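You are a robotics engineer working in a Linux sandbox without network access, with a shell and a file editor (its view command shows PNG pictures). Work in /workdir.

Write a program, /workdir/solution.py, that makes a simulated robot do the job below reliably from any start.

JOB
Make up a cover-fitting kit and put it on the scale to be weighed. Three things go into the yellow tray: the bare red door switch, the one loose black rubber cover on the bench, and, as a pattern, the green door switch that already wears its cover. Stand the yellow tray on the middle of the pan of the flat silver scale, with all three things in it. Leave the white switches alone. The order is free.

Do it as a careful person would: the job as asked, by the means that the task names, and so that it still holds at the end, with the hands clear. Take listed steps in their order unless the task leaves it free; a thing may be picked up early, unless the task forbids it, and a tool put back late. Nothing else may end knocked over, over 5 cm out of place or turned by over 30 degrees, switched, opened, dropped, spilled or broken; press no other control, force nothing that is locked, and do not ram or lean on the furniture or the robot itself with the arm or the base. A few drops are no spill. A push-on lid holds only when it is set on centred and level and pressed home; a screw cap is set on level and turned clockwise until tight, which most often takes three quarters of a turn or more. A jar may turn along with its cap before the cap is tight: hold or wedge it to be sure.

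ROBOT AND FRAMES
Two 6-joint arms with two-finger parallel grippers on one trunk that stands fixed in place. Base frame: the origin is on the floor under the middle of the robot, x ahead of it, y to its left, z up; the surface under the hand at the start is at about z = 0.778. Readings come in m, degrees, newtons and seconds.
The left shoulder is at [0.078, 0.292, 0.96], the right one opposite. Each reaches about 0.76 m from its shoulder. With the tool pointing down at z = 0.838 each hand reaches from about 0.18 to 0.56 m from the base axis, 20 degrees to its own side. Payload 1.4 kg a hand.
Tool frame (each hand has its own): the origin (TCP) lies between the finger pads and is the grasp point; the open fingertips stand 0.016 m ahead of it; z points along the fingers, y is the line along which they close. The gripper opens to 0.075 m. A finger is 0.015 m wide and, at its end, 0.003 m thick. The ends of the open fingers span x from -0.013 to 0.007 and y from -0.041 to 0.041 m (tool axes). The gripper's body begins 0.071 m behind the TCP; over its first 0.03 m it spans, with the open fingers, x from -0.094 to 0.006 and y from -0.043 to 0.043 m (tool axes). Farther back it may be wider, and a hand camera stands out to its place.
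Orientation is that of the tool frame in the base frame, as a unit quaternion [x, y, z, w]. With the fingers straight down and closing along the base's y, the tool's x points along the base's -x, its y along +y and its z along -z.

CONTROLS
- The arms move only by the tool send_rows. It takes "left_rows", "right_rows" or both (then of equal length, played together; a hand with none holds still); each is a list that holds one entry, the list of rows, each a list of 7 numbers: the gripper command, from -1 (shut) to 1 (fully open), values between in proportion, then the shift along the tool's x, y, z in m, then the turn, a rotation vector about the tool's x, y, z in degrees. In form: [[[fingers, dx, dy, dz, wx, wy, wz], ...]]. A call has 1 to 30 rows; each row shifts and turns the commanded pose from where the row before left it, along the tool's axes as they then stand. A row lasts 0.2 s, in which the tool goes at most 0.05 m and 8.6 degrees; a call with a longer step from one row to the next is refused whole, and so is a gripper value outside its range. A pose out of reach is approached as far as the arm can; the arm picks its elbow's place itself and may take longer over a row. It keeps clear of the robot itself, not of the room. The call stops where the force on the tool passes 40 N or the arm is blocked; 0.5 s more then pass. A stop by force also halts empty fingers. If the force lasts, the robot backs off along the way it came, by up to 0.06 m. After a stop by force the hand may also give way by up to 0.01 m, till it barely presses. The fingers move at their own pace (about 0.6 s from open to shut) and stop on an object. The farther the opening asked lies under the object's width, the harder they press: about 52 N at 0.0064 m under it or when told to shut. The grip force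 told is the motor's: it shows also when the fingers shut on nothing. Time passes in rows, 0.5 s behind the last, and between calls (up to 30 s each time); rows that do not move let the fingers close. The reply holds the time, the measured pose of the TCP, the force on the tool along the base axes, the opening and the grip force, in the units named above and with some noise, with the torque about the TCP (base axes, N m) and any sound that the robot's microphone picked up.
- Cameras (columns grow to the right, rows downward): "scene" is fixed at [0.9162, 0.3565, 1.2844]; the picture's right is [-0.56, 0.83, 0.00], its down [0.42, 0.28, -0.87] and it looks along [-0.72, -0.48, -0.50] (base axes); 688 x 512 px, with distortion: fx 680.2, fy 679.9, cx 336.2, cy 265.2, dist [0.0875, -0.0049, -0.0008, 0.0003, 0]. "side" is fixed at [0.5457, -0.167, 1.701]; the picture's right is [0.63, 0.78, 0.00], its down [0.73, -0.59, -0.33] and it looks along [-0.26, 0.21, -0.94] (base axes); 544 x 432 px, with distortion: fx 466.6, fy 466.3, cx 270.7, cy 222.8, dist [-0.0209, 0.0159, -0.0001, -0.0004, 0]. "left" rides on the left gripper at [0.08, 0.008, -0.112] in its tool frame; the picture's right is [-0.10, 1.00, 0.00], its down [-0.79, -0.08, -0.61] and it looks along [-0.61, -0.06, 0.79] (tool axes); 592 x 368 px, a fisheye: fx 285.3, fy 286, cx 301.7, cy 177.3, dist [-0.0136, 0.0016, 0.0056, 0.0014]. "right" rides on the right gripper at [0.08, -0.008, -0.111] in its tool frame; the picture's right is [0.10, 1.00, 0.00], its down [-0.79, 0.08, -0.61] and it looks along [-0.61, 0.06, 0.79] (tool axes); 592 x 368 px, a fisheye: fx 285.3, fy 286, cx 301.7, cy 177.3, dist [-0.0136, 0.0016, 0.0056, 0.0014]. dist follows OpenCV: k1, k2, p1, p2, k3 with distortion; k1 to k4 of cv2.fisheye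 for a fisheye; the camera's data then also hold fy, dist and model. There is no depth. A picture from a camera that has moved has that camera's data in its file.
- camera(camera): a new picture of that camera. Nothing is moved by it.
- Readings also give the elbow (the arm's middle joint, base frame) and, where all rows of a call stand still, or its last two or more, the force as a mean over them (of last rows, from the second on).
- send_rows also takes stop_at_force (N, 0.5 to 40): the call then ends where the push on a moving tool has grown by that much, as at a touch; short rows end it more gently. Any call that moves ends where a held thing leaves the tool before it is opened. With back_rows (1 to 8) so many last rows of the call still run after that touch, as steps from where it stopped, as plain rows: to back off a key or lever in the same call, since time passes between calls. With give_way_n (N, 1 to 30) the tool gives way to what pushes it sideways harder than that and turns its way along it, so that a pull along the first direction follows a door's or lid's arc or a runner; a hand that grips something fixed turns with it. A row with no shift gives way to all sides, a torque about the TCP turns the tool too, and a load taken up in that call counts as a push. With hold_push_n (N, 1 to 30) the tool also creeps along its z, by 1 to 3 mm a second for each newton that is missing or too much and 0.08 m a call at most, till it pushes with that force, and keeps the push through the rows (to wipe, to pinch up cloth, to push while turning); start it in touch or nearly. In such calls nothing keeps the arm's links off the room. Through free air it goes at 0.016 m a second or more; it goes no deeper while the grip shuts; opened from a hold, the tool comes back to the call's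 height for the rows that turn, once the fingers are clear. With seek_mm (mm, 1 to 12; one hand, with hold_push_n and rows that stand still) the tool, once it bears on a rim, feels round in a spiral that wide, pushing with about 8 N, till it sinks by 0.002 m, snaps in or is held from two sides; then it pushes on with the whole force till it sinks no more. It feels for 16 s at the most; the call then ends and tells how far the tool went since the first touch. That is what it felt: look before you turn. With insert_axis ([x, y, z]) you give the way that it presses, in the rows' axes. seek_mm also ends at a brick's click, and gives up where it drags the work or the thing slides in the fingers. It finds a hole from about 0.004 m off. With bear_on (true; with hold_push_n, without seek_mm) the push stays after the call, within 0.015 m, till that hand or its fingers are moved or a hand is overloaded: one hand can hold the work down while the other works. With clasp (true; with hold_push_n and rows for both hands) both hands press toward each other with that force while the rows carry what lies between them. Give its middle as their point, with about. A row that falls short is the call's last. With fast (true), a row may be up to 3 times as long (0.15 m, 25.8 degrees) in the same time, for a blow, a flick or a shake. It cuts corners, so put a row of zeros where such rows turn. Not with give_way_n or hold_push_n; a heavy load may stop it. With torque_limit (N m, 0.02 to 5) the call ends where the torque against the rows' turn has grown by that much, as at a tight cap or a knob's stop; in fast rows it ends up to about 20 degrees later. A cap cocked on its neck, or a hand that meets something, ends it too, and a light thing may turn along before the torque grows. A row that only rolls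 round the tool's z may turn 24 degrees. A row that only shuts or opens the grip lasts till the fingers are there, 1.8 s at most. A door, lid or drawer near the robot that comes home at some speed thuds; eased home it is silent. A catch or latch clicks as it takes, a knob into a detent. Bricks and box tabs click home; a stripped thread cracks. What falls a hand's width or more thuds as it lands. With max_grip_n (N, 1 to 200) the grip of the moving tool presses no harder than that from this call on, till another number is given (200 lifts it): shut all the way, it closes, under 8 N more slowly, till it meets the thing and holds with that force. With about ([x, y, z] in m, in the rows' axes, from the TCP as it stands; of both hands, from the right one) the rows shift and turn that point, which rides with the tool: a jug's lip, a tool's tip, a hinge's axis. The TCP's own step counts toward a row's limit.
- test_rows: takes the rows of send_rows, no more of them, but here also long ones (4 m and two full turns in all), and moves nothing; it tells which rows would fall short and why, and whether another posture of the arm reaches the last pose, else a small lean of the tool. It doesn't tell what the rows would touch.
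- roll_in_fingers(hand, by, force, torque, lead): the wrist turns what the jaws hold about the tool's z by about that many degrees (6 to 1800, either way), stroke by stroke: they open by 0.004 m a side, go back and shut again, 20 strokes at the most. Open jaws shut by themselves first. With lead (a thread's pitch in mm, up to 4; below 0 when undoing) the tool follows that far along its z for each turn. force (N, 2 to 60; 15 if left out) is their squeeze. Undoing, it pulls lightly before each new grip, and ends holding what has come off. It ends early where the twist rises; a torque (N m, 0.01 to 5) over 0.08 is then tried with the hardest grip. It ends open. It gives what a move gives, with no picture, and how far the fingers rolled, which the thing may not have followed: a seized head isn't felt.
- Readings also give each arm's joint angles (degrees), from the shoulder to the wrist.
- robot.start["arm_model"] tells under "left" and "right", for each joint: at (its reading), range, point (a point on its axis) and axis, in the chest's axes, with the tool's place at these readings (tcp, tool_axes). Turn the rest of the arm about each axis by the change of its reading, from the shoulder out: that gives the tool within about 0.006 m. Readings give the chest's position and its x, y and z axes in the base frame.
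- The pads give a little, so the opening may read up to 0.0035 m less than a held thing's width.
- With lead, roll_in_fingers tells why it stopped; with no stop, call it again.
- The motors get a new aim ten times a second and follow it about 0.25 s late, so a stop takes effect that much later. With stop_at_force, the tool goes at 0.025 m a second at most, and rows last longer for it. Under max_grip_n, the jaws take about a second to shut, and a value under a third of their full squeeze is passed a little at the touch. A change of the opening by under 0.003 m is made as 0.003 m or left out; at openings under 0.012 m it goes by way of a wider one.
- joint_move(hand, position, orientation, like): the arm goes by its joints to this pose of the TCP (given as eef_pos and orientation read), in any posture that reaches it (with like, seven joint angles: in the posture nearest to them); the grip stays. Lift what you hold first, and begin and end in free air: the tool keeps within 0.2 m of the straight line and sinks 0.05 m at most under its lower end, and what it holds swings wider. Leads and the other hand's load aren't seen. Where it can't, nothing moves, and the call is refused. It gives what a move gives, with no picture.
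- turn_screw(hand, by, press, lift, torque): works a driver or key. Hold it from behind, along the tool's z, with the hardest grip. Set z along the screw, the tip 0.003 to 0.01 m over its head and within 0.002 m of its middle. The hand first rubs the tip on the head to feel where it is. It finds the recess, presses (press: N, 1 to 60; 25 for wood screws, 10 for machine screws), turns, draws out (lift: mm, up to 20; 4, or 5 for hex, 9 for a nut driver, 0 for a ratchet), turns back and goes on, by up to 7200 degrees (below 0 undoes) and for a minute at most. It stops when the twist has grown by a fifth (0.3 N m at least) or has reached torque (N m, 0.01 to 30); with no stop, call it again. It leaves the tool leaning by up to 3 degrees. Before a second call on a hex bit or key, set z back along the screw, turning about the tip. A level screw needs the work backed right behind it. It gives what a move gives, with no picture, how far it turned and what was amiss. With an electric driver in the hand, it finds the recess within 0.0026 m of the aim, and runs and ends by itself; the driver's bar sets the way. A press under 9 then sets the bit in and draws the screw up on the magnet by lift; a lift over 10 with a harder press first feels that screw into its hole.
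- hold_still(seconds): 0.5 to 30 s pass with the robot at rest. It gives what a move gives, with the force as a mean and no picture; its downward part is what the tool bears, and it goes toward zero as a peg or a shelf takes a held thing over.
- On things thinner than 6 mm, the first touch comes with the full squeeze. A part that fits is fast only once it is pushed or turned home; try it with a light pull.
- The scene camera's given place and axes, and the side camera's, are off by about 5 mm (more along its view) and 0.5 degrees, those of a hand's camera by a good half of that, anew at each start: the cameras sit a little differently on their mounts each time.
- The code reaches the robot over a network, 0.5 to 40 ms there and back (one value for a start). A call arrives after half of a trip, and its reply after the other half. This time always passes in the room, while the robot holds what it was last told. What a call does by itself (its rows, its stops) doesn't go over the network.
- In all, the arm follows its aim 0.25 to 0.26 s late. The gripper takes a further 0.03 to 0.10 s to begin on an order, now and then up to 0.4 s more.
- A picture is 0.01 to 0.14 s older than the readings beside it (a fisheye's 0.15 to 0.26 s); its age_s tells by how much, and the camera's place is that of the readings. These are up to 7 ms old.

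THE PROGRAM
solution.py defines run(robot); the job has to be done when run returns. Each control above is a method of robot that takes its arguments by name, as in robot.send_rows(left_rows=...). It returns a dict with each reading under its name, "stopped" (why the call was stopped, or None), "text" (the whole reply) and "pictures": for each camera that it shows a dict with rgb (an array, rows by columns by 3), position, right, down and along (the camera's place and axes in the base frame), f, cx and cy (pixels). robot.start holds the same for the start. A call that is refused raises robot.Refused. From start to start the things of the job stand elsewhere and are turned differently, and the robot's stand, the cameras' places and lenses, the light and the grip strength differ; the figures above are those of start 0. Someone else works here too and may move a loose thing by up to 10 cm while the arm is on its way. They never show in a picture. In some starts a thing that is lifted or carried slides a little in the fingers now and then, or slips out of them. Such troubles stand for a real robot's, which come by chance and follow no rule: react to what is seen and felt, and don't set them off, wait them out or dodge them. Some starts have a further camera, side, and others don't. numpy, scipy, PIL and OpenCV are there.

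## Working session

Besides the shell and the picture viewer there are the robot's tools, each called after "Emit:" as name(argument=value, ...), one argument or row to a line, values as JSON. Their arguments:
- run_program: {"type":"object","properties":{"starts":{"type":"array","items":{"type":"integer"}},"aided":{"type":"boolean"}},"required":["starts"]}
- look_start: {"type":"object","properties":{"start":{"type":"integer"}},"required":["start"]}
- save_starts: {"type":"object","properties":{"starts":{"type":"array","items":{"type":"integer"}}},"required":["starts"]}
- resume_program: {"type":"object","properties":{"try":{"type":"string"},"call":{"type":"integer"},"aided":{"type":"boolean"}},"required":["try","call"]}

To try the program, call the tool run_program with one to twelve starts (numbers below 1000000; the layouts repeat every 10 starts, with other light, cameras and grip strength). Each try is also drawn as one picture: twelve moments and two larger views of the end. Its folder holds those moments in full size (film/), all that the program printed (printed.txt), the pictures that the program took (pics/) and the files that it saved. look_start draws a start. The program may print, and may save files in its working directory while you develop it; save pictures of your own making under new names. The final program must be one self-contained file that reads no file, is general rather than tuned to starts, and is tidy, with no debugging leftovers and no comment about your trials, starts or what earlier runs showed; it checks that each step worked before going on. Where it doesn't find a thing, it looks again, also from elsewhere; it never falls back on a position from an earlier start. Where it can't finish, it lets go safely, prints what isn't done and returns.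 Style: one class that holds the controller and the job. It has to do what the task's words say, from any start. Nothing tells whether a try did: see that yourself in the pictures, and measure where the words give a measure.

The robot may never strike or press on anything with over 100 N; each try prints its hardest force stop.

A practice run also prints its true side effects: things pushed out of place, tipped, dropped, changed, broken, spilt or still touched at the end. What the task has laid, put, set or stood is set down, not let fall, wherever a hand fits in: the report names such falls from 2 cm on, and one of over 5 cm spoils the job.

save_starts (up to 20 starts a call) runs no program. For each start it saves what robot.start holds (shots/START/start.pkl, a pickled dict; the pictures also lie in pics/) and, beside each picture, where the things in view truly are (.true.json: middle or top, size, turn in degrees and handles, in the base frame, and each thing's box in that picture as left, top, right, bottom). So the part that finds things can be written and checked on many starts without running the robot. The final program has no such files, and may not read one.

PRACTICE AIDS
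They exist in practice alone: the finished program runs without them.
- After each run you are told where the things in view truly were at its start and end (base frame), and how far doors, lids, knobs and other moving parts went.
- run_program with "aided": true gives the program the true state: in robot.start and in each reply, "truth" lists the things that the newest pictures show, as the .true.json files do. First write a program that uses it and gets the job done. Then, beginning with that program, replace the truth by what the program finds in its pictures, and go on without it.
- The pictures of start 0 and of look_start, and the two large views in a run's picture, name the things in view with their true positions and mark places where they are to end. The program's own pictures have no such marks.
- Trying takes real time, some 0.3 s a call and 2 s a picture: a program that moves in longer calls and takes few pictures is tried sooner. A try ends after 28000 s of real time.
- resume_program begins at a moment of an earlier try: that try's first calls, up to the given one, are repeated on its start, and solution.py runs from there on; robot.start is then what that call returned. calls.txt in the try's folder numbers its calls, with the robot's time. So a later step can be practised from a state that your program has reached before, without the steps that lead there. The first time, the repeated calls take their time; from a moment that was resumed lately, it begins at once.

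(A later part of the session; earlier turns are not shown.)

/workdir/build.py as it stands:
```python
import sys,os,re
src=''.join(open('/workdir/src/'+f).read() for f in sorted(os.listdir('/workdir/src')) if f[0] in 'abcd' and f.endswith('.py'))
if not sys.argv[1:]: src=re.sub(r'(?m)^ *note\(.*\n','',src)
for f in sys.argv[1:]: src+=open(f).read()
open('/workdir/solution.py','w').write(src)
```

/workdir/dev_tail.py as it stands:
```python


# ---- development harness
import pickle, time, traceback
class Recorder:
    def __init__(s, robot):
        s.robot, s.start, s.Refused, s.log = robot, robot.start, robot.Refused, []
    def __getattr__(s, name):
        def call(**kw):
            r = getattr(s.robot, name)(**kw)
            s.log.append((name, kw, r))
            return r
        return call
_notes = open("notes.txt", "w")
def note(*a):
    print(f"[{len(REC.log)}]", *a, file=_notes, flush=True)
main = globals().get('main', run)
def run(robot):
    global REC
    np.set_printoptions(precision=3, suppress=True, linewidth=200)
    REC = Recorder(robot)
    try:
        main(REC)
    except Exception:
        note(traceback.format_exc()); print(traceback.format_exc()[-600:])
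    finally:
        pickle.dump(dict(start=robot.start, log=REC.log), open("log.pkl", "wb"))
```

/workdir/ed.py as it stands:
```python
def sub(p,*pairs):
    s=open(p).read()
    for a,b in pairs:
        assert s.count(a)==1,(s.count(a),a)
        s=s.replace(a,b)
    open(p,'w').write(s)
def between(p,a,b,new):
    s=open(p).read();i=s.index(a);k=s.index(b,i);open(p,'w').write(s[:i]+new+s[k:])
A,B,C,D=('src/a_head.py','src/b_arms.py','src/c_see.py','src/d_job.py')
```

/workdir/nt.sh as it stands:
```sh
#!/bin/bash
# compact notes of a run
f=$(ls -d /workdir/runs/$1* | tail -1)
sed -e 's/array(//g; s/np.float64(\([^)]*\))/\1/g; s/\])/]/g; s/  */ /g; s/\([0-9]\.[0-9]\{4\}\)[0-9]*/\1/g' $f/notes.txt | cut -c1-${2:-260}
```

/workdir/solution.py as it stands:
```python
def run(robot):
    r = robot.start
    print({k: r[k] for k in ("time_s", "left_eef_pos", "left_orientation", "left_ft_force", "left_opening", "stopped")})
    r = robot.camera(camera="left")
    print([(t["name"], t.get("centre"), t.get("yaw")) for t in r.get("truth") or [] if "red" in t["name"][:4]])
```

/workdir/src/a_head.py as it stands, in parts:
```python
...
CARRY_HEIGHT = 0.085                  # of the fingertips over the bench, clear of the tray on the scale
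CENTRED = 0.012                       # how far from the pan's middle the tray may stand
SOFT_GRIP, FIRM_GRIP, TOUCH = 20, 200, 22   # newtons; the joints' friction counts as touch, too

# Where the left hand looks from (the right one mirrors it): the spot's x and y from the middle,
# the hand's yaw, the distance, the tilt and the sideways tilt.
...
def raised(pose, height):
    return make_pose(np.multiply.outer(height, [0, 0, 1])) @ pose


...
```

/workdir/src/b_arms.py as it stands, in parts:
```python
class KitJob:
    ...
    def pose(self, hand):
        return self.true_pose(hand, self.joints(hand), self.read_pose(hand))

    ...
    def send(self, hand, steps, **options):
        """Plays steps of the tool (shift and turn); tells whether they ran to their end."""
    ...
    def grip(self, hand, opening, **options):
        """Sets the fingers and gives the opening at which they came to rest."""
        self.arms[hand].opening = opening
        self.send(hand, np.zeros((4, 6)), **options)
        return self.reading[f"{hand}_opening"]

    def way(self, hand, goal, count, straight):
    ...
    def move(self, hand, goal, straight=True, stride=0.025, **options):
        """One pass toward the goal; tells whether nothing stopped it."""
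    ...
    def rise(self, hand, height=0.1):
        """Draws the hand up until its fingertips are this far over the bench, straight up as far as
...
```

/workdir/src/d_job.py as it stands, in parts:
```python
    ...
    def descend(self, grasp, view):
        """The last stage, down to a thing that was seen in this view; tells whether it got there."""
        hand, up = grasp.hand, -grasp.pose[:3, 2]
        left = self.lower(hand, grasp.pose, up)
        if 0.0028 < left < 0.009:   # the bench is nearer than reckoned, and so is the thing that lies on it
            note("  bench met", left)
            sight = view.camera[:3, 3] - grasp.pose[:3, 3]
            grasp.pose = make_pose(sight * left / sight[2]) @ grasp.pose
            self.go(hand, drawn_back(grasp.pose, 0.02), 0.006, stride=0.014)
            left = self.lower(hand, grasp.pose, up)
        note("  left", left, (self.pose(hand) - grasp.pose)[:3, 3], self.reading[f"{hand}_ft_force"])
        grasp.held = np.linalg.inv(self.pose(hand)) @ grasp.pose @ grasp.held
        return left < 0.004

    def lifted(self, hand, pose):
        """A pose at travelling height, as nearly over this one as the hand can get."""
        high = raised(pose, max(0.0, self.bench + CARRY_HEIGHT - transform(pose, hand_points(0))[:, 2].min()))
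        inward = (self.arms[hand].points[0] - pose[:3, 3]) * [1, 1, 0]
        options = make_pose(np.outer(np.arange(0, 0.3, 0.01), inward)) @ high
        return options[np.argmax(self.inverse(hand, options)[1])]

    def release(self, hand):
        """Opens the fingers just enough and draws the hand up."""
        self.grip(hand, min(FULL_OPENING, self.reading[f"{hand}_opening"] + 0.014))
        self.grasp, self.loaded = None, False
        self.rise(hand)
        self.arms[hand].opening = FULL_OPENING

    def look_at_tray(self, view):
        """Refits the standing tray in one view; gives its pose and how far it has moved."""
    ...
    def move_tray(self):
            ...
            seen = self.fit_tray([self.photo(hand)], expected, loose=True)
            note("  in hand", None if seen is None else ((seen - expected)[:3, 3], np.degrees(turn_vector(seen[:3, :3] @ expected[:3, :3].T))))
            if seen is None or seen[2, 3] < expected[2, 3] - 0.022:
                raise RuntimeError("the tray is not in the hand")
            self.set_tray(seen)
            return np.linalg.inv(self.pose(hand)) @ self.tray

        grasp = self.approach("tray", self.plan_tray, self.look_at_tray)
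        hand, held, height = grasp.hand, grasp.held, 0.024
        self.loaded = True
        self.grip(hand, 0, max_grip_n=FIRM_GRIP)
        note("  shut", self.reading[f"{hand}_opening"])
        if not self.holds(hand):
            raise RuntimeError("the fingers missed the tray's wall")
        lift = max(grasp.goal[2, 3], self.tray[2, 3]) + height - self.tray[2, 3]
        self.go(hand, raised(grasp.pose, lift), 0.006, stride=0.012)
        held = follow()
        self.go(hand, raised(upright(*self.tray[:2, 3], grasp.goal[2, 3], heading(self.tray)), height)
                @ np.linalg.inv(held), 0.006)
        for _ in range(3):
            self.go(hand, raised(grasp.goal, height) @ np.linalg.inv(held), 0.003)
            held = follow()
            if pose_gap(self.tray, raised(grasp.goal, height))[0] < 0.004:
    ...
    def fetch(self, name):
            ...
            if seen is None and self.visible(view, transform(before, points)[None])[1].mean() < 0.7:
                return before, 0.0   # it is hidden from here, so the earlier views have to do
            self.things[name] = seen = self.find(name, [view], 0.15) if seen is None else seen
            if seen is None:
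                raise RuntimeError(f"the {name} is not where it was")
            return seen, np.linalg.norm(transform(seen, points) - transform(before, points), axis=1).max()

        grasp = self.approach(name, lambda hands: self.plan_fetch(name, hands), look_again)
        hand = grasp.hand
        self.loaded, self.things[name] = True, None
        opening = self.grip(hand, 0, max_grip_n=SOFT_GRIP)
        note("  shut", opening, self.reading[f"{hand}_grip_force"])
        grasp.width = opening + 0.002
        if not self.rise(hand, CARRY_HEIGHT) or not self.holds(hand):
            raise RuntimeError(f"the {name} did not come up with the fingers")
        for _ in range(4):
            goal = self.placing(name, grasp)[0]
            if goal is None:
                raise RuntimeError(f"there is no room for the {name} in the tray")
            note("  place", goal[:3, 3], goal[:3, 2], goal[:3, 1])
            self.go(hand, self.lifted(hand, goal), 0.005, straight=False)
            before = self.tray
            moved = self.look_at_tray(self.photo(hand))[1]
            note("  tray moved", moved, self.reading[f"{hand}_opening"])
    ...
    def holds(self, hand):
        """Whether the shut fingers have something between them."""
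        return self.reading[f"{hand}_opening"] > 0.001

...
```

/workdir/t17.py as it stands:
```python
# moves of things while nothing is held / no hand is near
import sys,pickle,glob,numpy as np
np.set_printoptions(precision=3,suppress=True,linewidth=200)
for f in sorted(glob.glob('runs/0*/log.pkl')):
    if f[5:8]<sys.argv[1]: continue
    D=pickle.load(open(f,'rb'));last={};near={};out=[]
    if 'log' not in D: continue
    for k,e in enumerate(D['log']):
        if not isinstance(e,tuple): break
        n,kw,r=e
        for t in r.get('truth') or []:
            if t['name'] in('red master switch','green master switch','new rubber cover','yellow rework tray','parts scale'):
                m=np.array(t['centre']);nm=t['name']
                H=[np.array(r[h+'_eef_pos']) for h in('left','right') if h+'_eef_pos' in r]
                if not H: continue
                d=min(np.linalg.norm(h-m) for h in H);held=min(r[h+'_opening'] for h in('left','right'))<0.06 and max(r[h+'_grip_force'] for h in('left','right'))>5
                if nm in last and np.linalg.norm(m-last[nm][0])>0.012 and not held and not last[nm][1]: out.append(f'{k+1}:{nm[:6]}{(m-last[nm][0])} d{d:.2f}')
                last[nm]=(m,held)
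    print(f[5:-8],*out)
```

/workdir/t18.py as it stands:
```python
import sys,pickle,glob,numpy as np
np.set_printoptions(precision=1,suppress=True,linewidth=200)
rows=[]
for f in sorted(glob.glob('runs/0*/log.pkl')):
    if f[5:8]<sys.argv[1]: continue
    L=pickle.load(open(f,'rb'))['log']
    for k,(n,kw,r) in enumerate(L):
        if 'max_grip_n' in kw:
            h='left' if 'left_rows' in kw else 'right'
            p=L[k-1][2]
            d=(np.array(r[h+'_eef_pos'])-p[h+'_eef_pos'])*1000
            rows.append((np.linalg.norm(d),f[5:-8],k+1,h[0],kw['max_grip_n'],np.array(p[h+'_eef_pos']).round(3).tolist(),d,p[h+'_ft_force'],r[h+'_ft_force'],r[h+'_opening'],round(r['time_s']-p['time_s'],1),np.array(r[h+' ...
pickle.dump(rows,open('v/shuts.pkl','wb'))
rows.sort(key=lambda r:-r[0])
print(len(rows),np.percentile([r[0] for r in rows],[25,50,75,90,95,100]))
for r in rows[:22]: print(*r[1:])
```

```bash
cd /workdir && python - <<'EOF'
from ed import *
sub(D,('''        grasp.held = np.linalg.inv(self.pose(hand)) @ grasp.pose @ grasp.held
        return left < 0.004
''','''        return left < 0.004

    def shut(self, grasp, force):
        """Closes the fingers, and works out how the thing then lies in them; tells whether they hold it."""
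        hand = grasp.hand
        pressing = self.reading[f"{hand}_ft_force"][2]
        if pressing > 2.5:   # fingertips that bear on the bench skid while they close
            self.move(hand, raised(self.pose(hand), min(0.01, GIVE * (pressing - 1))))
            note("  eased", pressing, self.reading[f"{hand}_ft_force"], (self.pose(hand) - grasp.pose)[:3, 3])
        self.loaded = True
        self.grip(hand, 0, max_grip_n=force)
        note("  shut", self.reading[f"{hand}_opening"], (self.pose(hand) - grasp.pose)[:3, 3])
        off = np.linalg.inv(self.pose(hand)) @ grasp.pose
        off[1, 3] = 0        # along their own line the fingers centre it
        grasp.held = off @ grasp.held
        return self.holds(hand)
'''),
('''        hand, held, height = grasp.hand, grasp.held, 0.024
        self.loaded = True
        self.grip(hand, 0, max_grip_n=FIRM_GRIP)
        note("  shut", self.reading[f"{hand}_opening"])
        if not self.holds(hand):
            raise RuntimeError("the fingers missed the tray's wall")
''','''        if not self.shut(grasp, FIRM_GRIP):
            raise RuntimeError("the fingers missed the tray's wall")
        hand, held, height = grasp.hand, grasp.held, 0.024
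'''),
('''        hand = grasp.hand
        self.loaded, self.things[name] = True, None
        opening = self.grip(hand, 0, max_grip_n=SOFT_GRIP)
        note("  shut", opening, self.reading[f"{hand}_grip_force"])
        grasp.width = opening + 0.002
        if not self.rise(hand, CARRY_HEIGHT) or not self.holds(hand):
            raise RuntimeError(f"the {name} did not come up with the fingers")
''','''        hand, self.things[name] = grasp.hand, None
        if not (self.shut(grasp, SOFT_GRIP) and self.rise(hand, CARRY_HEIGHT) and self.holds(hand)):
            raise RuntimeError(f"the {name} did not come up with the fingers")
        grasp.width = max(grasp.width, self.reading[f"{hand}_opening"] + 0.002)
'''))
sub(B,('''        """Sets the fingers and gives the opening at which they came to rest."""
        self.arms[hand].opening = opening
        self.send(hand, np.zeros((4, 6)), **options)
        return self.reading[f"{hand}_opening"]
''','''        """Sets the fingers and waits for them."""
        self.arms[hand].opening = opening
        self.send(hand, np.zeros((4, 6)), **options)
'''))
sub(A,('''count as touch, too
''' if False else '''counts as touch, too
''','''counts as touch, too
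GIVE = 0.0016                         # how far the soft arm gives upward for each newton
'''))
EOF
grep -n "self.grip(" src/*.py; python build.py dev_tail.py && python -m py_compile solution.py
```

```text
src/d_job.py:276:        self.grip(hand, 0, max_grip_n=force)
src/d_job.py:292:        self.grip(hand, min(FULL_OPENING, self.reading[f"{hand}_opening"] + 0.014))
```

Emit:
run_program(
  starts=[410,412,415,417,419,423],
  aided=true,
)

```text
start 410: the program ran to its end; ended at 279 s after 186 calls; force stops 0; side effects: none; picture: runs/017_start410/film.png
truly, at the start (base frame, m): red master switch middle [0.572, 0.046, 0.788], turned -90.0 degrees; yellow rework tray middle [0.457, 0.075, 0.802], turned -92.0 degrees; new rubber cover middle [0.268, 0.062, 0.786], turned 112.0 degrees; green master switch middle [0.341, 0.086, 0.789], turned -90.0 degrees; parts scale pan top [0.448, -0.14, 0.796], turned -90.0 degrees; parts scale tare button middle [0.344, -0.195, 0.797], slid to -0.0 (shut 0.0, open 0.002); rubber cover middle [0.324, 0.086, 0.789], turned -90.0 degrees; cover's boot middle [0.273, 0.049, 0.796], slid to 0.0 (shut 0.0, open 0.004); parts scale middle [0.43, -0.14, 0.787], turned -90.0 degrees; rubber cover middle [0.564, 0.151, 0.791], turned -90.0 degrees; switch plunger middle [0.552, 0.06, 0.789], slid to 0.0 (shut 0.0, open 0.001); covered door switch middle [0.581, 0.151, 0.791], turned -90.0 degrees; rubber cover middle [0.609, 0.143, 0.791], turned -90.0 degrees; covered door switch middle [0.626, 0.143, 0.791], turned -90.0 degrees; bare door switch middle [0.599, 0.358, 0.788], turned -33.0 degrees; bare door switch middle [0.555, 0.431, 0.798], turned -52.0 degrees
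truly, at the end (base frame, m): red master switch middle [0.441, -0.098, 0.808], turned -179.0 degrees; yellow rework tray middle [0.443, -0.138, 0.818], turned -91.0 degrees; new rubber cover middle [0.407, -0.159, 0.808], turned 89.0 degrees; green master switch middle [0.472, -0.161, 0.811], turned -91.0 degrees; parts scale pan top [0.448, -0.14, 0.796], turned -90.0 degrees; parts scale tare button middle [0.344, -0.195, 0.797], slid to -0.0 (shut 0.0, open 0.002); cover's boot middle [0.407, -0.172, 0.818], slid to 0.0 (shut 0.0, open 0.004); cover's boot middle [0.445, -0.147, 0.811], slid to 0.0 (shut 0.0, open 0.004); rubber cover middle [0.456, -0.161, 0.811], turned -91.0 degrees; parts scale middle [0.43, -0.14, 0.787], turned -90.0 degrees; switch plunger middle [0.454, -0.078, 0.809], slid to 0.0 (shut 0.0, open 0.001); bare door switch middle [0.555, 0.431, 0.798], turned -52.0 degrees; switch plunger middle [0.565, 0.474, 0.789], slid to 0.0 (shut 0.0, open 0.008); bare door switch middle [0.575, 0.448, 0.788], turned 169.0 degrees; switch plunger middle [0.585, 0.426, 0.789], slid to 0.0 (shut 0.0, open 0.008); switch plunger middle [0.599, 0.417, 0.81], slid to 0.0 (shut 0.0, open 0.008)
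truly, parts that move: parts scale tare button slides from 0 (shut) to 2 (open) mm: -0 at the start, -0 to -0 on the way, -0 at the end; cover's boot slides from 0 (shut) to 4 (open) mm: 0 at the start, 0 to 0 on the way, 0 at the end; switch plunger slides from 0 (shut) to 1 (open) mm: 0 at the start, 0 to 0 on the way, 0 at the end; tester's power switch turns from 0 (shut) to 90 (open) degrees: 90 at the start, 90 to 90 on the way, 90 at the end; tester's air valve turns from 0 (shut) to 90 (open) degrees: 90 at the start, 90 to 90 on the way, 90 at the end; switch plunger slides from 0 (shut) to 8 (open) mm: 0 at the start, 0 to 0.1 on the way, 0 at the end; count reset button slides from 0 (shut) to 4 (open) mm: -0 at the start, -0 to -0 on the way, -0 at the end; tester's tray slides from 0 (shut) to 190 (open) mm: 0 at the start, 0 to 0 on the way, 0 at the end
The tray stands on the middle of the pan with all three things in it.

start 412: the program ran to its end; ended at 266 s after 182 calls; force stops 0; side effects: none; picture: runs/017_start412/film.png
truly, at the start (base frame, m): red master switch middle [0.622, 0.046, 0.788], turned -90.0 degrees; yellow rework tray middle [0.49, 0.06, 0.8], turned -90.0 degrees; new rubber cover middle [0.336, 0.07, 0.786], turned -104.0 degrees; green master switch middle [0.391, 0.086, 0.789], turned -90.0 degrees; parts scale pan top [0.498, -0.14, 0.796], turned -90.0 degrees; cover's boot middle [0.339, 0.083, 0.796], slid to 0.0 (shut 0.0, open 0.004); rubber cover middle [0.374, 0.086, 0.789], turned -90.0 degrees; parts scale tare button middle [0.394, -0.195, 0.797], slid to -0.0 (shut 0.0, open 0.002); parts scale middle [0.48, -0.14, 0.787], turned -90.0 degrees; cover's boot middle [0.604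, 0.165, 0.791], slid to 0.0 (shut 0.0, open 0.004); rubber cover middle [0.614, 0.151, 0.791], turned -90.0 degrees; switch plunger middle [0.602, 0.06, 0.789], slid to 0.0 (shut 0.0, open 0.001); covered door switch middle [0.631, 0.151, 0.791], turned -90.0 degrees; cover's boot middle [0.649, 0.157, 0.791], slid to 0.0 (shut 0.0, open 0.004); rubber cover middle [0.659, 0.143, 0.791], turned -90.0 degrees; covered door switch middle [0.676, 0.143, 0.791], turned -90.0 degrees
truly, at the end (base frame, m): red master switch middle [0.516, -0.126, 0.808], turned -135.0 degrees; yellow rework tray middle [0.496, -0.138, 0.818], turned -91.0 degrees; new rubber cover middle [0.486, -0.183, 0.808], turned -106.0 degrees; green master switch middle [0.48, -0.114, 0.811], turned -92.0 degrees; parts scale pan top [0.498, -0.14, 0.796], turned -90.0 degrees; parts scale tare button middle [0.394, -0.195, 0.797], slid to -0.0 (shut 0.0, open 0.002); cover's boot middle [0.49, -0.17, 0.818], slid to 0.0 (shut 0.0, open 0.004); cover's boot middle [0.453, -0.099, 0.811], slid to 0.0 (shut 0.0, open 0.004); rubber cover middle [0.463, -0.113, 0.811], turned -92.0 degrees; parts scale middle [0.48, -0.14, 0.787], turned -90.0 degrees; switch plunger middle [0.512, -0.103, 0.809], slid to 0.0 (shut 0.0, open 0.001); bare door switch middle [0.605, 0.431, 0.798], turned -52.0 degrees; bare door switch middle [0.625, 0.448, 0.788], turned 169.0 degrees; switch plunger middle [0.649, 0.417, 0.81], slid to 0.0 (shut 0.0, open 0.008); bare door switch middle [0.649, 0.358, 0.788], turned -33.0 degrees; bare door switch middle [0.648, 0.399, 0.805], turned -63.0 degrees
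truly, parts that move: cover's boot slides from 0 (shut) to 4 (open) mm: 0 at the start, 0 to 0 on the way, 0 at the end; parts scale tare button slides from 0 (shut) to 2 (open) mm: -0 at the start, -0 to -0 on the way, -0 at the end; switch plunger slides from 0 (shut) to 1 (open) mm: 0 at the start, 0 to 0 on the way, 0 at the end; switch plunger slides from 0 (shut) to 8 (open) mm: 0 at the start, 0 to 0.1 on the way, 0 at the end; tester's air valve turns from 0 (shut) to 90 (open) degrees: 90 at the start, 90 to 90 on the way, 90 at the end; count reset button slides from 0 (shut) to 4 (open) mm: -0 at the start, -0 to -0 on the way, -0 at the end; tester's power switch turns from 0 (shut) to 90 (open) degrees: 90 at the start, 90 to 90 on the way, 90 at the end
The tray stands on the middle of the pan with all three things in it.

start 415: the program ran to its end; ended at 270 s after 178 calls; force stops 0; side effects: none; picture: runs/017_start415/film.png
truly, at the start (base frame, m): red master switch middle [0.572, 0.096, 0.788], turned -90.0 degrees; yellow rework tray middle [0.44, 0.11, 0.8], turned -90.0 degrees; new rubber cover middle [0.301, 0.022, 0.786], turned 175.0 degrees; green master switch middle [0.341, 0.136, 0.789], turned -90.0 degrees; parts scale pan top [0.448, -0.09, 0.796], turned -90.0 degrees; cover's boot middle [0.315, 0.021, 0.796], slid to 0.0 (shut 0.0, open 0.004); parts scale tare button middle [0.344, -0.145, 0.797], slid to -0.0 (shut 0.0, open 0.002); rubber cover middle [0.324, 0.136, 0.789], turned -90.0 degrees; parts scale middle [0.43, -0.09, 0.787], turned -90.0 degrees; rubber cover middle [0.564, 0.201, 0.791], turned -90.0 degrees; covered door switch middle [0.581, 0.201, 0.791], turned -90.0 degrees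; switch plunger middle [0.552, 0.11, 0.789], slid to 0.0 (shut 0.0, open 0.001); rubber cover middle [0.609, 0.193, 0.791], turned -90.0 degrees; covered door switch middle [0.626, 0.193, 0.791], turned -90.0 degrees; bare door switch middle [0.599, 0.408, 0.788], turned -33.0 degrees; bare door switch middle [0.555, 0.481, 0.798], turned -52.0 degrees
truly, at the end (base frame, m): red master switch middle [0.442, -0.048, 0.808], turned -180.0 degrees; yellow rework tray middle [0.444, -0.095, 0.818], turned -89.0 degrees; new rubber cover middle [0.466, -0.142, 0.808], turned 136.0 degrees; green master switch middle [0.423, -0.1, 0.811], turned -86.0 degrees; parts scale pan top [0.448, -0.09, 0.796], turned -90.0 degrees; parts scale tare button middle [0.344, -0.145, 0.797], slid to -0.0 (shut 0.0, open 0.002); cover's boot middle [0.395, -0.088, 0.811], slid to 0.0 (shut 0.0, open 0.004); rubber cover middle [0.406, -0.101, 0.811], turned -86.0 degrees; cover's boot middle [0.476, -0.151, 0.818], slid to 0.0 (shut 0.0, open 0.004); parts scale middle [0.43, -0.09, 0.787], turned -90.0 degrees; switch plunger middle [0.456, -0.028, 0.809], slid to 0.0 (shut 0.0, open 0.001); bare door switch middle [0.555, 0.481, 0.798], turned -52.0 degrees; rubber cover middle [0.564, 0.201, 0.791], turned -90.0 degrees; bare door switch middle [0.599, 0.408, 0.788], turned -33.0 degrees; covered door switch middle [0.581, 0.201, 0.791], turned -90.0 degrees; switch plunger middle [0.599, 0.467, 0.81], slid to 0.0 (shut 0.0, open 0.008)
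truly, parts that move: cover's boot slides from 0 (shut) to 4 (open) mm: 0 at the start, 0 to 0 on the way, 0 at the end; parts scale tare button slides from 0 (shut) to 2 (open) mm: -0 at the start, -0 to -0 on the way, -0 at the end; switch plunger slides from 0 (shut) to 1 (open) mm: 0 at the start, 0 to 0 on the way, 0 at the end; count reset button slides from 0 (shut) to 4 (open) mm: -0 at the start, -0 to -0 on the way, -0 at the end; tester's air valve turns from 0 (shut) to 90 (open) degrees: 90 at the start, 90 to 90 on the way, 90 at the end; tester's power switch turns from 0 (shut) to 90 (open) degrees: 90 at the start, 90 to 90 on the way, 90 at the end; switch plunger slides from 0 (shut) to 8 (open) mm: 0 at the start, 0 to 0.1 on the way, 0 at the end
The tray stands on the middle of the pan with all three things in it.

start 417: the program ran to its end; ended at 268 s after 176 calls; force stops 0; side effects: none; picture: runs/017_start417/film.png
truly, at the start (base frame, m): red master switch middle [0.572, 0.046, 0.788], turned -90.0 degrees; yellow rework tray middle [0.455, 0.074, 0.802], turned -104.0 degrees; new rubber cover middle [0.236, -0.075, 0.786], turned -124.0 degrees; green master switch middle [0.341, 0.086, 0.789], turned -90.0 degrees; parts scale pan top [0.448, -0.14, 0.796], turned -90.0 degrees; parts scale tare button middle [0.344, -0.195, 0.797], slid to -0.0 (shut 0.0, open 0.002); cover's boot middle [0.244, -0.064, 0.796], slid to 0.0 (shut 0.0, open 0.004); rubber cover middle [0.324, 0.086, 0.789], turned -90.0 degrees; parts scale middle [0.43, -0.14, 0.787], turned -90.0 degrees; cover's boot middle [0.554, 0.165, 0.791], slid to 0.0 (shut 0.0, open 0.004); rubber cover middle [0.564, 0.151, 0.791],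 turned -90.0 degrees; covered door switch middle [0.581, 0.151, 0.791], turned -90.0 degrees; switch plunger middle [0.552, 0.06, 0.789], slid to 0.0 (shut 0.0, open 0.001); rubber cover middle [0.609, 0.143, 0.791], turned -90.0 degrees; covered door switch middle [0.626, 0.143, 0.791], turned -90.0 degrees; bare door switch middle [0.599, 0.358, 0.788], turned -33.0 degrees
truly, at the end (base frame, m): red master switch middle [0.44, -0.099, 0.808], turned 180.0 degrees; yellow rework tray middle [0.442, -0.138, 0.818], turned -90.0 degrees; new rubber cover middle [0.439, -0.19, 0.808], turned 0.0 degrees; green master switch middle [0.442, -0.152, 0.811], turned -179.0 degrees; parts scale pan top [0.448, -0.14, 0.796], turned -90.0 degrees; parts scale tare button middle [0.344, -0.195, 0.797], slid to -0.0 (shut 0.0, open 0.002); cover's boot middle [0.425, -0.19, 0.818], slid to 0.0 (shut 0.0, open 0.004); rubber cover middle [0.442, -0.135, 0.811], turned -179.0 degrees; cover's boot middle [0.455, -0.125, 0.811], slid to 0.0 (shut 0.0, open 0.004); parts scale middle [0.43, -0.14, 0.787], turned -90.0 degrees; switch plunger middle [0.453, -0.08, 0.809], slid to 0.0 (shut 0.0, open 0.001); bare door switch middle [0.555, 0.431, 0.798], turned -52.0 degrees; bare door switch middle [0.599, 0.358, 0.788], turned -33.0 degrees; bare door switch middle [0.598, 0.399, 0.805], turned -63.0 degrees; bare door switch middle [0.622, 0.413, 0.811], turned -64.0 degrees; cover's boot middle [0.554, 0.165, 0.791], slid to 0.0 (shut 0.0, open 0.004)
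truly, parts that move: parts scale tare button slides from 0 (shut) to 2 (open) mm: -0 at the start, -0 to -0 on the way, -0 at the end; cover's boot slides from 0 (shut) to 4 (open) mm: 0 at the start, 0 to 0 on the way, 0 at the end; switch plunger slides from 0 (shut) to 1 (open) mm: 0 at the start, 0 to 0 on the way, 0 at the end; switch plunger slides from 0 (shut) to 8 (open) mm: 0.1 at the start, 0 to 0.1 on the way, 0.1 at the end; tester's air valve turns from 0 (shut) to 90 (open) degrees: 90 at the start, 90 to 90 on the way, 90 at the end; count reset button slides from 0 (shut) to 4 (open) mm: -0 at the start, -0 to -0 on the way, -0 at the end; start button slides from 0 (shut) to 4 (open) mm: -0 at the start, -0 to -0 on the way, -0 at the end; tester's power switch turns from 0 (shut) to 90 (open) degrees: 90 at the start, 90 to 90 on the way, 90 at the end
The tray stands on the middle of the pan with all three things in it.

start 419: the program ran to its end; ended at 263 s after 180 calls; force stops 0; side effects: none; picture: runs/017_start419/film.png
truly, at the start (base frame, m): red master switch middle [0.622, 0.046, 0.788], turned -90.0 degrees; yellow rework tray middle [0.48, 0.076, 0.8], turned 92.0 degrees; new rubber cover middle [0.292, -0.059, 0.786], turned -94.0 degrees; green master switch middle [0.391, 0.086, 0.789], turned -90.0 degrees; parts scale pan top [0.498, -0.14, 0.796], turned -90.0 degrees; cover's boot middle [0.293, -0.045, 0.796], slid to 0.0 (shut 0.0, open 0.004); parts scale tare button middle [0.394, -0.195, 0.797], slid to -0.0 (shut 0.0, open 0.002); cover's boot middle [0.364, 0.1, 0.789], slid to 0.0 (shut 0.0, open 0.004); rubber cover middle [0.374, 0.086, 0.789], turned -90.0 degrees; parts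 scale middle [0.48, -0.14, 0.787], turned -90.0 degrees; cover's boot middle [0.604, 0.165, 0.791], slid to 0.0 (shut 0.0, open 0.004); rubber cover middle [0.614, 0.151, 0.791], turned -90.0 degrees; switch plunger middle [0.602, 0.06, 0.789], slid to 0.0 (shut 0.0, open 0.001); covered door switch middle [0.631, 0.151, 0.791], turned -90.0 degrees; cover's boot middle [0.649, 0.157, 0.791], slid to 0.0 (shut 0.0, open 0.004); rubber cover middle [0.659, 0.143, 0.791], turned -90.0 degrees
truly, at the end (base frame, m): red master switch middle [0.502, -0.119, 0.808], turned -102.0 degrees; yellow rework tray middle [0.497, -0.138, 0.818], turned 89.0 degrees; new rubber cover middle [0.462, -0.117, 0.808], turned -91.0 degrees; green master switch middle [0.494, -0.199, 0.811], turned 178.0 degrees; parts scale pan top [0.498, -0.14, 0.796], turned -90.0 degrees; parts scale tare button middle [0.394, -0.195, 0.797], slid to -0.0 (shut 0.0, open 0.002); cover's boot middle [0.462, -0.103, 0.818], slid to 0.0 (shut 0.0, open 0.004); rubber cover middle [0.495, -0.182, 0.811], turned 178.0 degrees; switch plunger middle [0.485, -0.101, 0.809], slid to 0.0 (shut 0.0, open 0.001); parts scale middle [0.48, -0.14, 0.787], turned -90.0 degrees; bare door switch middle [0.605, 0.431, 0.798], turned -52.0 degrees; bare door switch middle [0.625, 0.448, 0.788], turned 169.0 degrees; bare door switch middle [0.649, 0.358, 0.788], turned -33.0 degrees; bare door switch middle [0.648, 0.399, 0.805], turned -63.0 degrees; bare door switch middle [0.637, 0.482, 0.788], turned 75.0 degrees; cover's boot middle [0.604, 0.165, 0.791], slid to 0.0 (shut 0.0, open 0.004)
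truly, parts that move: cover's boot slides from 0 (shut) to 4 (open) mm: 0 at the start, 0 to 0 on the way, 0 at the end; parts scale tare button slides from 0 (shut) to 2 (open) mm: -0 at the start, -0 to -0 on the way, -0 at the end; switch plunger slides from 0 (shut) to 1 (open) mm: 0 at the start, 0 to 0 on the way, 0 at the end; tester's air valve turns from 0 (shut) to 90 (open) degrees: 90 at the start, 90 to 90 on the way, 90 at the end; switch plunger slides from 0 (shut) to 8 (open) mm: 0.1 at the start, 0.1 to 0.1 on the way, 0.1 at the end; count reset button slides from 0 (shut) to 4 (open) mm: -0 at the start, -0 to -0 on the way, -0 at the end; start button slides from 0 (shut) to 4 (open) mm: -0 at the start, -0 to -0 on the way, -0 at the end
The tray stands on the middle of the pan with all three things in it.

start 423: the program ran to its end; ended at 256 s after 174 calls; force stops 0; side effects: none; picture: runs/017_start423/film.png
truly, at the start (base frame, m): red master switch middle [0.572, 0.046, 0.788], turned -90.0 degrees; yellow rework tray middle [0.46, 0.078, 0.802], turned 93.0 degrees; new rubber cover middle [0.261, 0.019, 0.786], turned 100.0 degrees; green master switch middle [0.341, 0.086, 0.789], turned -90.0 degrees; parts scale pan top [0.448, -0.14, 0.796], turned -90.0 degrees; parts scale tare button middle [0.344, -0.195, 0.797], slid to -0.0 (shut 0.0, open 0.002); cover's boot middle [0.314, 0.1, 0.789], slid to 0.0 (shut 0.0, open 0.004); rubber cover middle [0.324, 0.086, 0.789], turned -90.0 degrees; parts scale middle [0.43, -0.14, 0.787], turned -90.0 degrees; cover's boot middle [0.263, 0.005, 0.796], slid to 0.0 (shut 0.0, open 0.004); rubber cover middle [0.564, 0.151, 0.791], turned -90.0 degrees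; switch plunger middle [0.552, 0.06, 0.789], slid to 0.0 (shut 0.0, open 0.001); covered door switch middle [0.581, 0.151, 0.791], turned -90.0 degrees; cover's boot middle [0.599, 0.157, 0.791], slid to 0.0 (shut 0.0, open 0.004); rubber cover middle [0.609, 0.143, 0.791], turned -90.0 degrees; covered door switch middle [0.626, 0.143, 0.791], turned -90.0 degrees
truly, at the end (base frame, m): red master switch middle [0.444, -0.098, 0.808], turned -180.0 degrees; yellow rework tray middle [0.446, -0.138, 0.818], turned 90.0 degrees; new rubber cover middle [0.411, -0.16, 0.808], turned 89.0 degrees; green master switch middle [0.48, -0.16, 0.811], turned -91.0 degrees; parts scale pan top [0.448, -0.14, 0.796], turned -90.0 degrees; cover's boot middle [0.41, -0.173, 0.818], slid to 0.0 (shut 0.0, open 0.004); parts scale tare button middle [0.344, -0.195, 0.797], slid to -0.0 (shut 0.0, open 0.002); cover's boot middle [0.453, -0.145, 0.811], slid to 0.0 (shut 0.0, open 0.004); rubber cover middle [0.463, -0.159, 0.811], turned -91.0 degrees; parts scale middle [0.43, -0.14, 0.787], turned -90.0 degrees; switch plunger middle [0.458, -0.079, 0.809], slid to 0.0 (shut 0.0, open 0.001); bare door switch middle [0.555, 0.431, 0.798], turned -52.0 degrees; bare door switch middle [0.575, 0.448, 0.788], turned 169.0 degrees; bare door switch middle [0.598, 0.399, 0.805], turned -63.0 degrees; bare door switch middle [0.599, 0.358, 0.788], turned -33.0 degrees; bare door switch middle [0.587, 0.482, 0.788], turned 75.0 degrees
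truly, parts that move: parts scale tare button slides from 0 (shut) to 2 (open) mm: -0 at the start, -0 to -0 on the way, -0 at the end; cover's boot slides from 0 (shut) to 4 (open) mm: 0 at the start, 0 to 0 on the way, 0 at the end; switch plunger slides from 0 (shut) to 1 (open) mm: 0 at the start, 0 to 0 on the way, 0 at the end; switch plunger slides from 0 (shut) to 8 (open) mm: 0.1 at the start, 0 to 0.1 on the way, 0.1 at the end; tester's air valve turns from 0 (shut) to 90 (open) degrees: 90 at the start, 90 to 90 on the way, 90 at the end; count reset button slides from 0 (shut) to 4 (open) mm: -0 at the start, -0 to -0 on the way, -0 at the end; start button slides from 0 (shut) to 4 (open) mm: -0 at the start, -0 to -0 on the way, -0 at the end; tester's power switch turns from 0 (shut) to 90 (open) degrees: 90 at the start, 90 to 90 on the way, 90 at the end
The tray stands on the middle of the pan with all three things in it.
```

```bash
cd /workdir && for s in 410 412 415 417 419 423; do echo "== $s"; ./nt.sh 017_start$s 200 | grep 'eased\|shut\|bench met\|Setback\|Trace'; done; python t18.py 017 | head -6; python t17.py 017
```

```text
== 410
[49] shut 0.0024 [ 0.002 -0. -0.001]
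[88] shut 0.044 [0. 0. 0.001]
[126] eased 2.6 [2.4, 4.5, 1.2] [0.001 0.001 0.002]
[127] shut 0.0492 [0. 0.001 0.002]
[163] eased 5.9 [-2.8, -2.9, 1.0] [0. 0. 0.003]
[164] shut 0.0492 [ 0.001 -0.001 0.002]
== 412
[45] shut 0.0024 [-0.002 -0.002 -0.003]
[87] bench met 0.0029
[94] shut 0.044 [ 0.001 -0. 0.001]
[127] shut 0.0494 [-0. -0.001 0.001]
[160] shut 0.0219 [-0.002 0.001 0.001]
== 415
[44] shut 0.0024 [-0.005 0.001 0.001]
[85] shut 0.0442 [0.002 0. 0.001]
[120] eased 3.3 [-2.7, -3.9, 1.0] [0.001 0.002 0.002]
[121] shut 0.0494 [0.001 0. 0.002]
[155] eased 2.8 [0.2, 0.1, -0.9] [-0. 0.001 0.001]
[156] shut 0.022 [0. 0.001 0.001]
== 417
[44] shut 0.0022 [-0.004 -0.001 0.001]
[84] shut 0.0442 [0.003 0. 0.001]
[121] shut 0.0493 [0.002 0.002 0.002]
[154] shut 0.0493 [-0. 0. -0.]
== 419
[43] shut 0.0024 [-0.005 -0.001 -0. ]
[80] bench met 0.0044
[89] shut 0.044 [-0.003 -0.001 0.003]
[124] eased 2.9 [-0.9, -1.6, 1.6] [0. 0.001 0.002]
[125] shut 0.0494 [0. 0.002 0.002]
[158] shut 0.0494 [-0.001 0.001 0.001]
== 423
[45] shut 0.0023 [ 0.001 0. -0. ]
[84] shut 0.0441 [ 0.003 -0. 0.002]
[119] shut 0.0494 [ 0.001 -0. 0. ]
[151] eased 3.2 [-1.1, -2.4, -0.7] [-0.001 0. 0.001]
[152] shut 0.0494 [-0.001 -0. 0.001]
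24 [0.5 1.  1.5 2.5 2.7 3.1]
017_start415 85 l 20 [0.559, 0.096, 0.799] [ 3.  -0.7 -0.1] [-7.1, 2.9, 0.6] [-2.7, 0.3, 1.8] 0.0442 3.1 [ 0.   0.2  0.  -0.2 -0.6  0.1 -0.3]
017_start423 119 r 20 [0.329, 0.08, 0.797] [ 2.   1.8 -0.4] [-1.1, -1.0, 2.4] [-2.1, -3.8, 1.3] 0.0494 3.1 [-0.2  0.1  0.  -0.1 -0.6 -0.4 -0.2]
017_start417 84 l 20 [0.559, 0.03, 0.811] [2.5 0.7 0.1] [-6.2, 3.1, 1.1] [-2.9, 1.3, 1.1] 0.0442 3.1 [-0.1  0.   0.   0.1 -0.5  0.2 -0.1]
017_start419 89 l 20 [0.601, 0.042, 0.805] [ 1.6 -0.9  1.1] [-6.3, 4.1, 0.6] [-3.6, 1.8, 1.5] 0.044 3.1 [ 0.   0.1  0.  -0.4  0.  -0.3 -0.2]
017_start423 45 r 200 [0.464, -0.008, 0.813] [1.5 0.5 0. ] [-4.9, -2.8, 0.7] [-3.9, -3.3, -0.2] 0.0023 1.6 [-0.1  0.   0.   0.  -0.3  0.   0. ]
017_start410
017_start412
017_start415 6:yellow[0.005 0.029 0.   ] d0.12
017_start417
017_start419
017_start423
```

```bash
cd /workdir && python build.py && python -m py_compile solution.py && grep -c 'note(' solution.py; awk 'length>120{print FNR": "length}' solution.py; cp solution.py final_v2.py; diff final_v1.py final_v2.py
```

```text
0
45a46
> GIVE = 0.0016                         # how far the soft arm gives upward for each newton
453c454
<         """Sets the fingers and gives the opening at which they came to rest."""
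---
>         """Sets the fingers and waits for them."""
456d456
<         return self.reading[f"{hand}_opening"]
1248d1247
<         grasp.held = np.linalg.inv(self.pose(hand)) @ grasp.pose @ grasp.held
1250a1250,1262
>     def shut(self, grasp, force):
>         """Closes the fingers, and works out how the thing then lies in them; tells whether they hold it."""
>         hand = grasp.hand
>         pressing = self.reading[f"{hand}_ft_force"][2]
>         if pressing > 2.5:   # fingertips that bear on the bench skid while they close
>             self.move(hand, raised(self.pose(hand), min(0.01, GIVE * (pressing - 1))))
>         self.loaded = True
>         self.grip(hand, 0, max_grip_n=force)
>         off = np.linalg.inv(self.pose(hand)) @ grasp.pose
>         off[1, 3] = 0        # along their own line the fingers centre it
>         grasp.held = off @ grasp.held
>         return self.holds(hand)
> 
1284,1287c1296
<         hand, held, height = grasp.hand, grasp.held, 0.024
<         self.loaded = True
<         self.grip(hand, 0, max_grip_n=FIRM_GRIP)
<         if not self.holds(hand):
---
>         if not self.shut(grasp, FIRM_GRIP):
1288a1298
>         hand, held, height = grasp.hand, grasp.held, 0.024
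1317,1321c1327,1328
<         hand = grasp.hand
<         self.loaded, self.things[name] = True, None
<         opening = self.grip(hand, 0, max_grip_n=SOFT_GRIP)
<         grasp.width = opening + 0.002
<         if not self.rise(hand, CARRY_HEIGHT) or not self.holds(hand):
---
>         hand, self.things[name] = grasp.hand, None
>         if not (self.shut(grasp, SOFT_GRIP) and self.rise(hand, CARRY_HEIGHT) and self.holds(hand)):
1322a1330
>         grasp.width = max(grasp.width, self.reading[f"{hand}_opening"] + 0.002)
```

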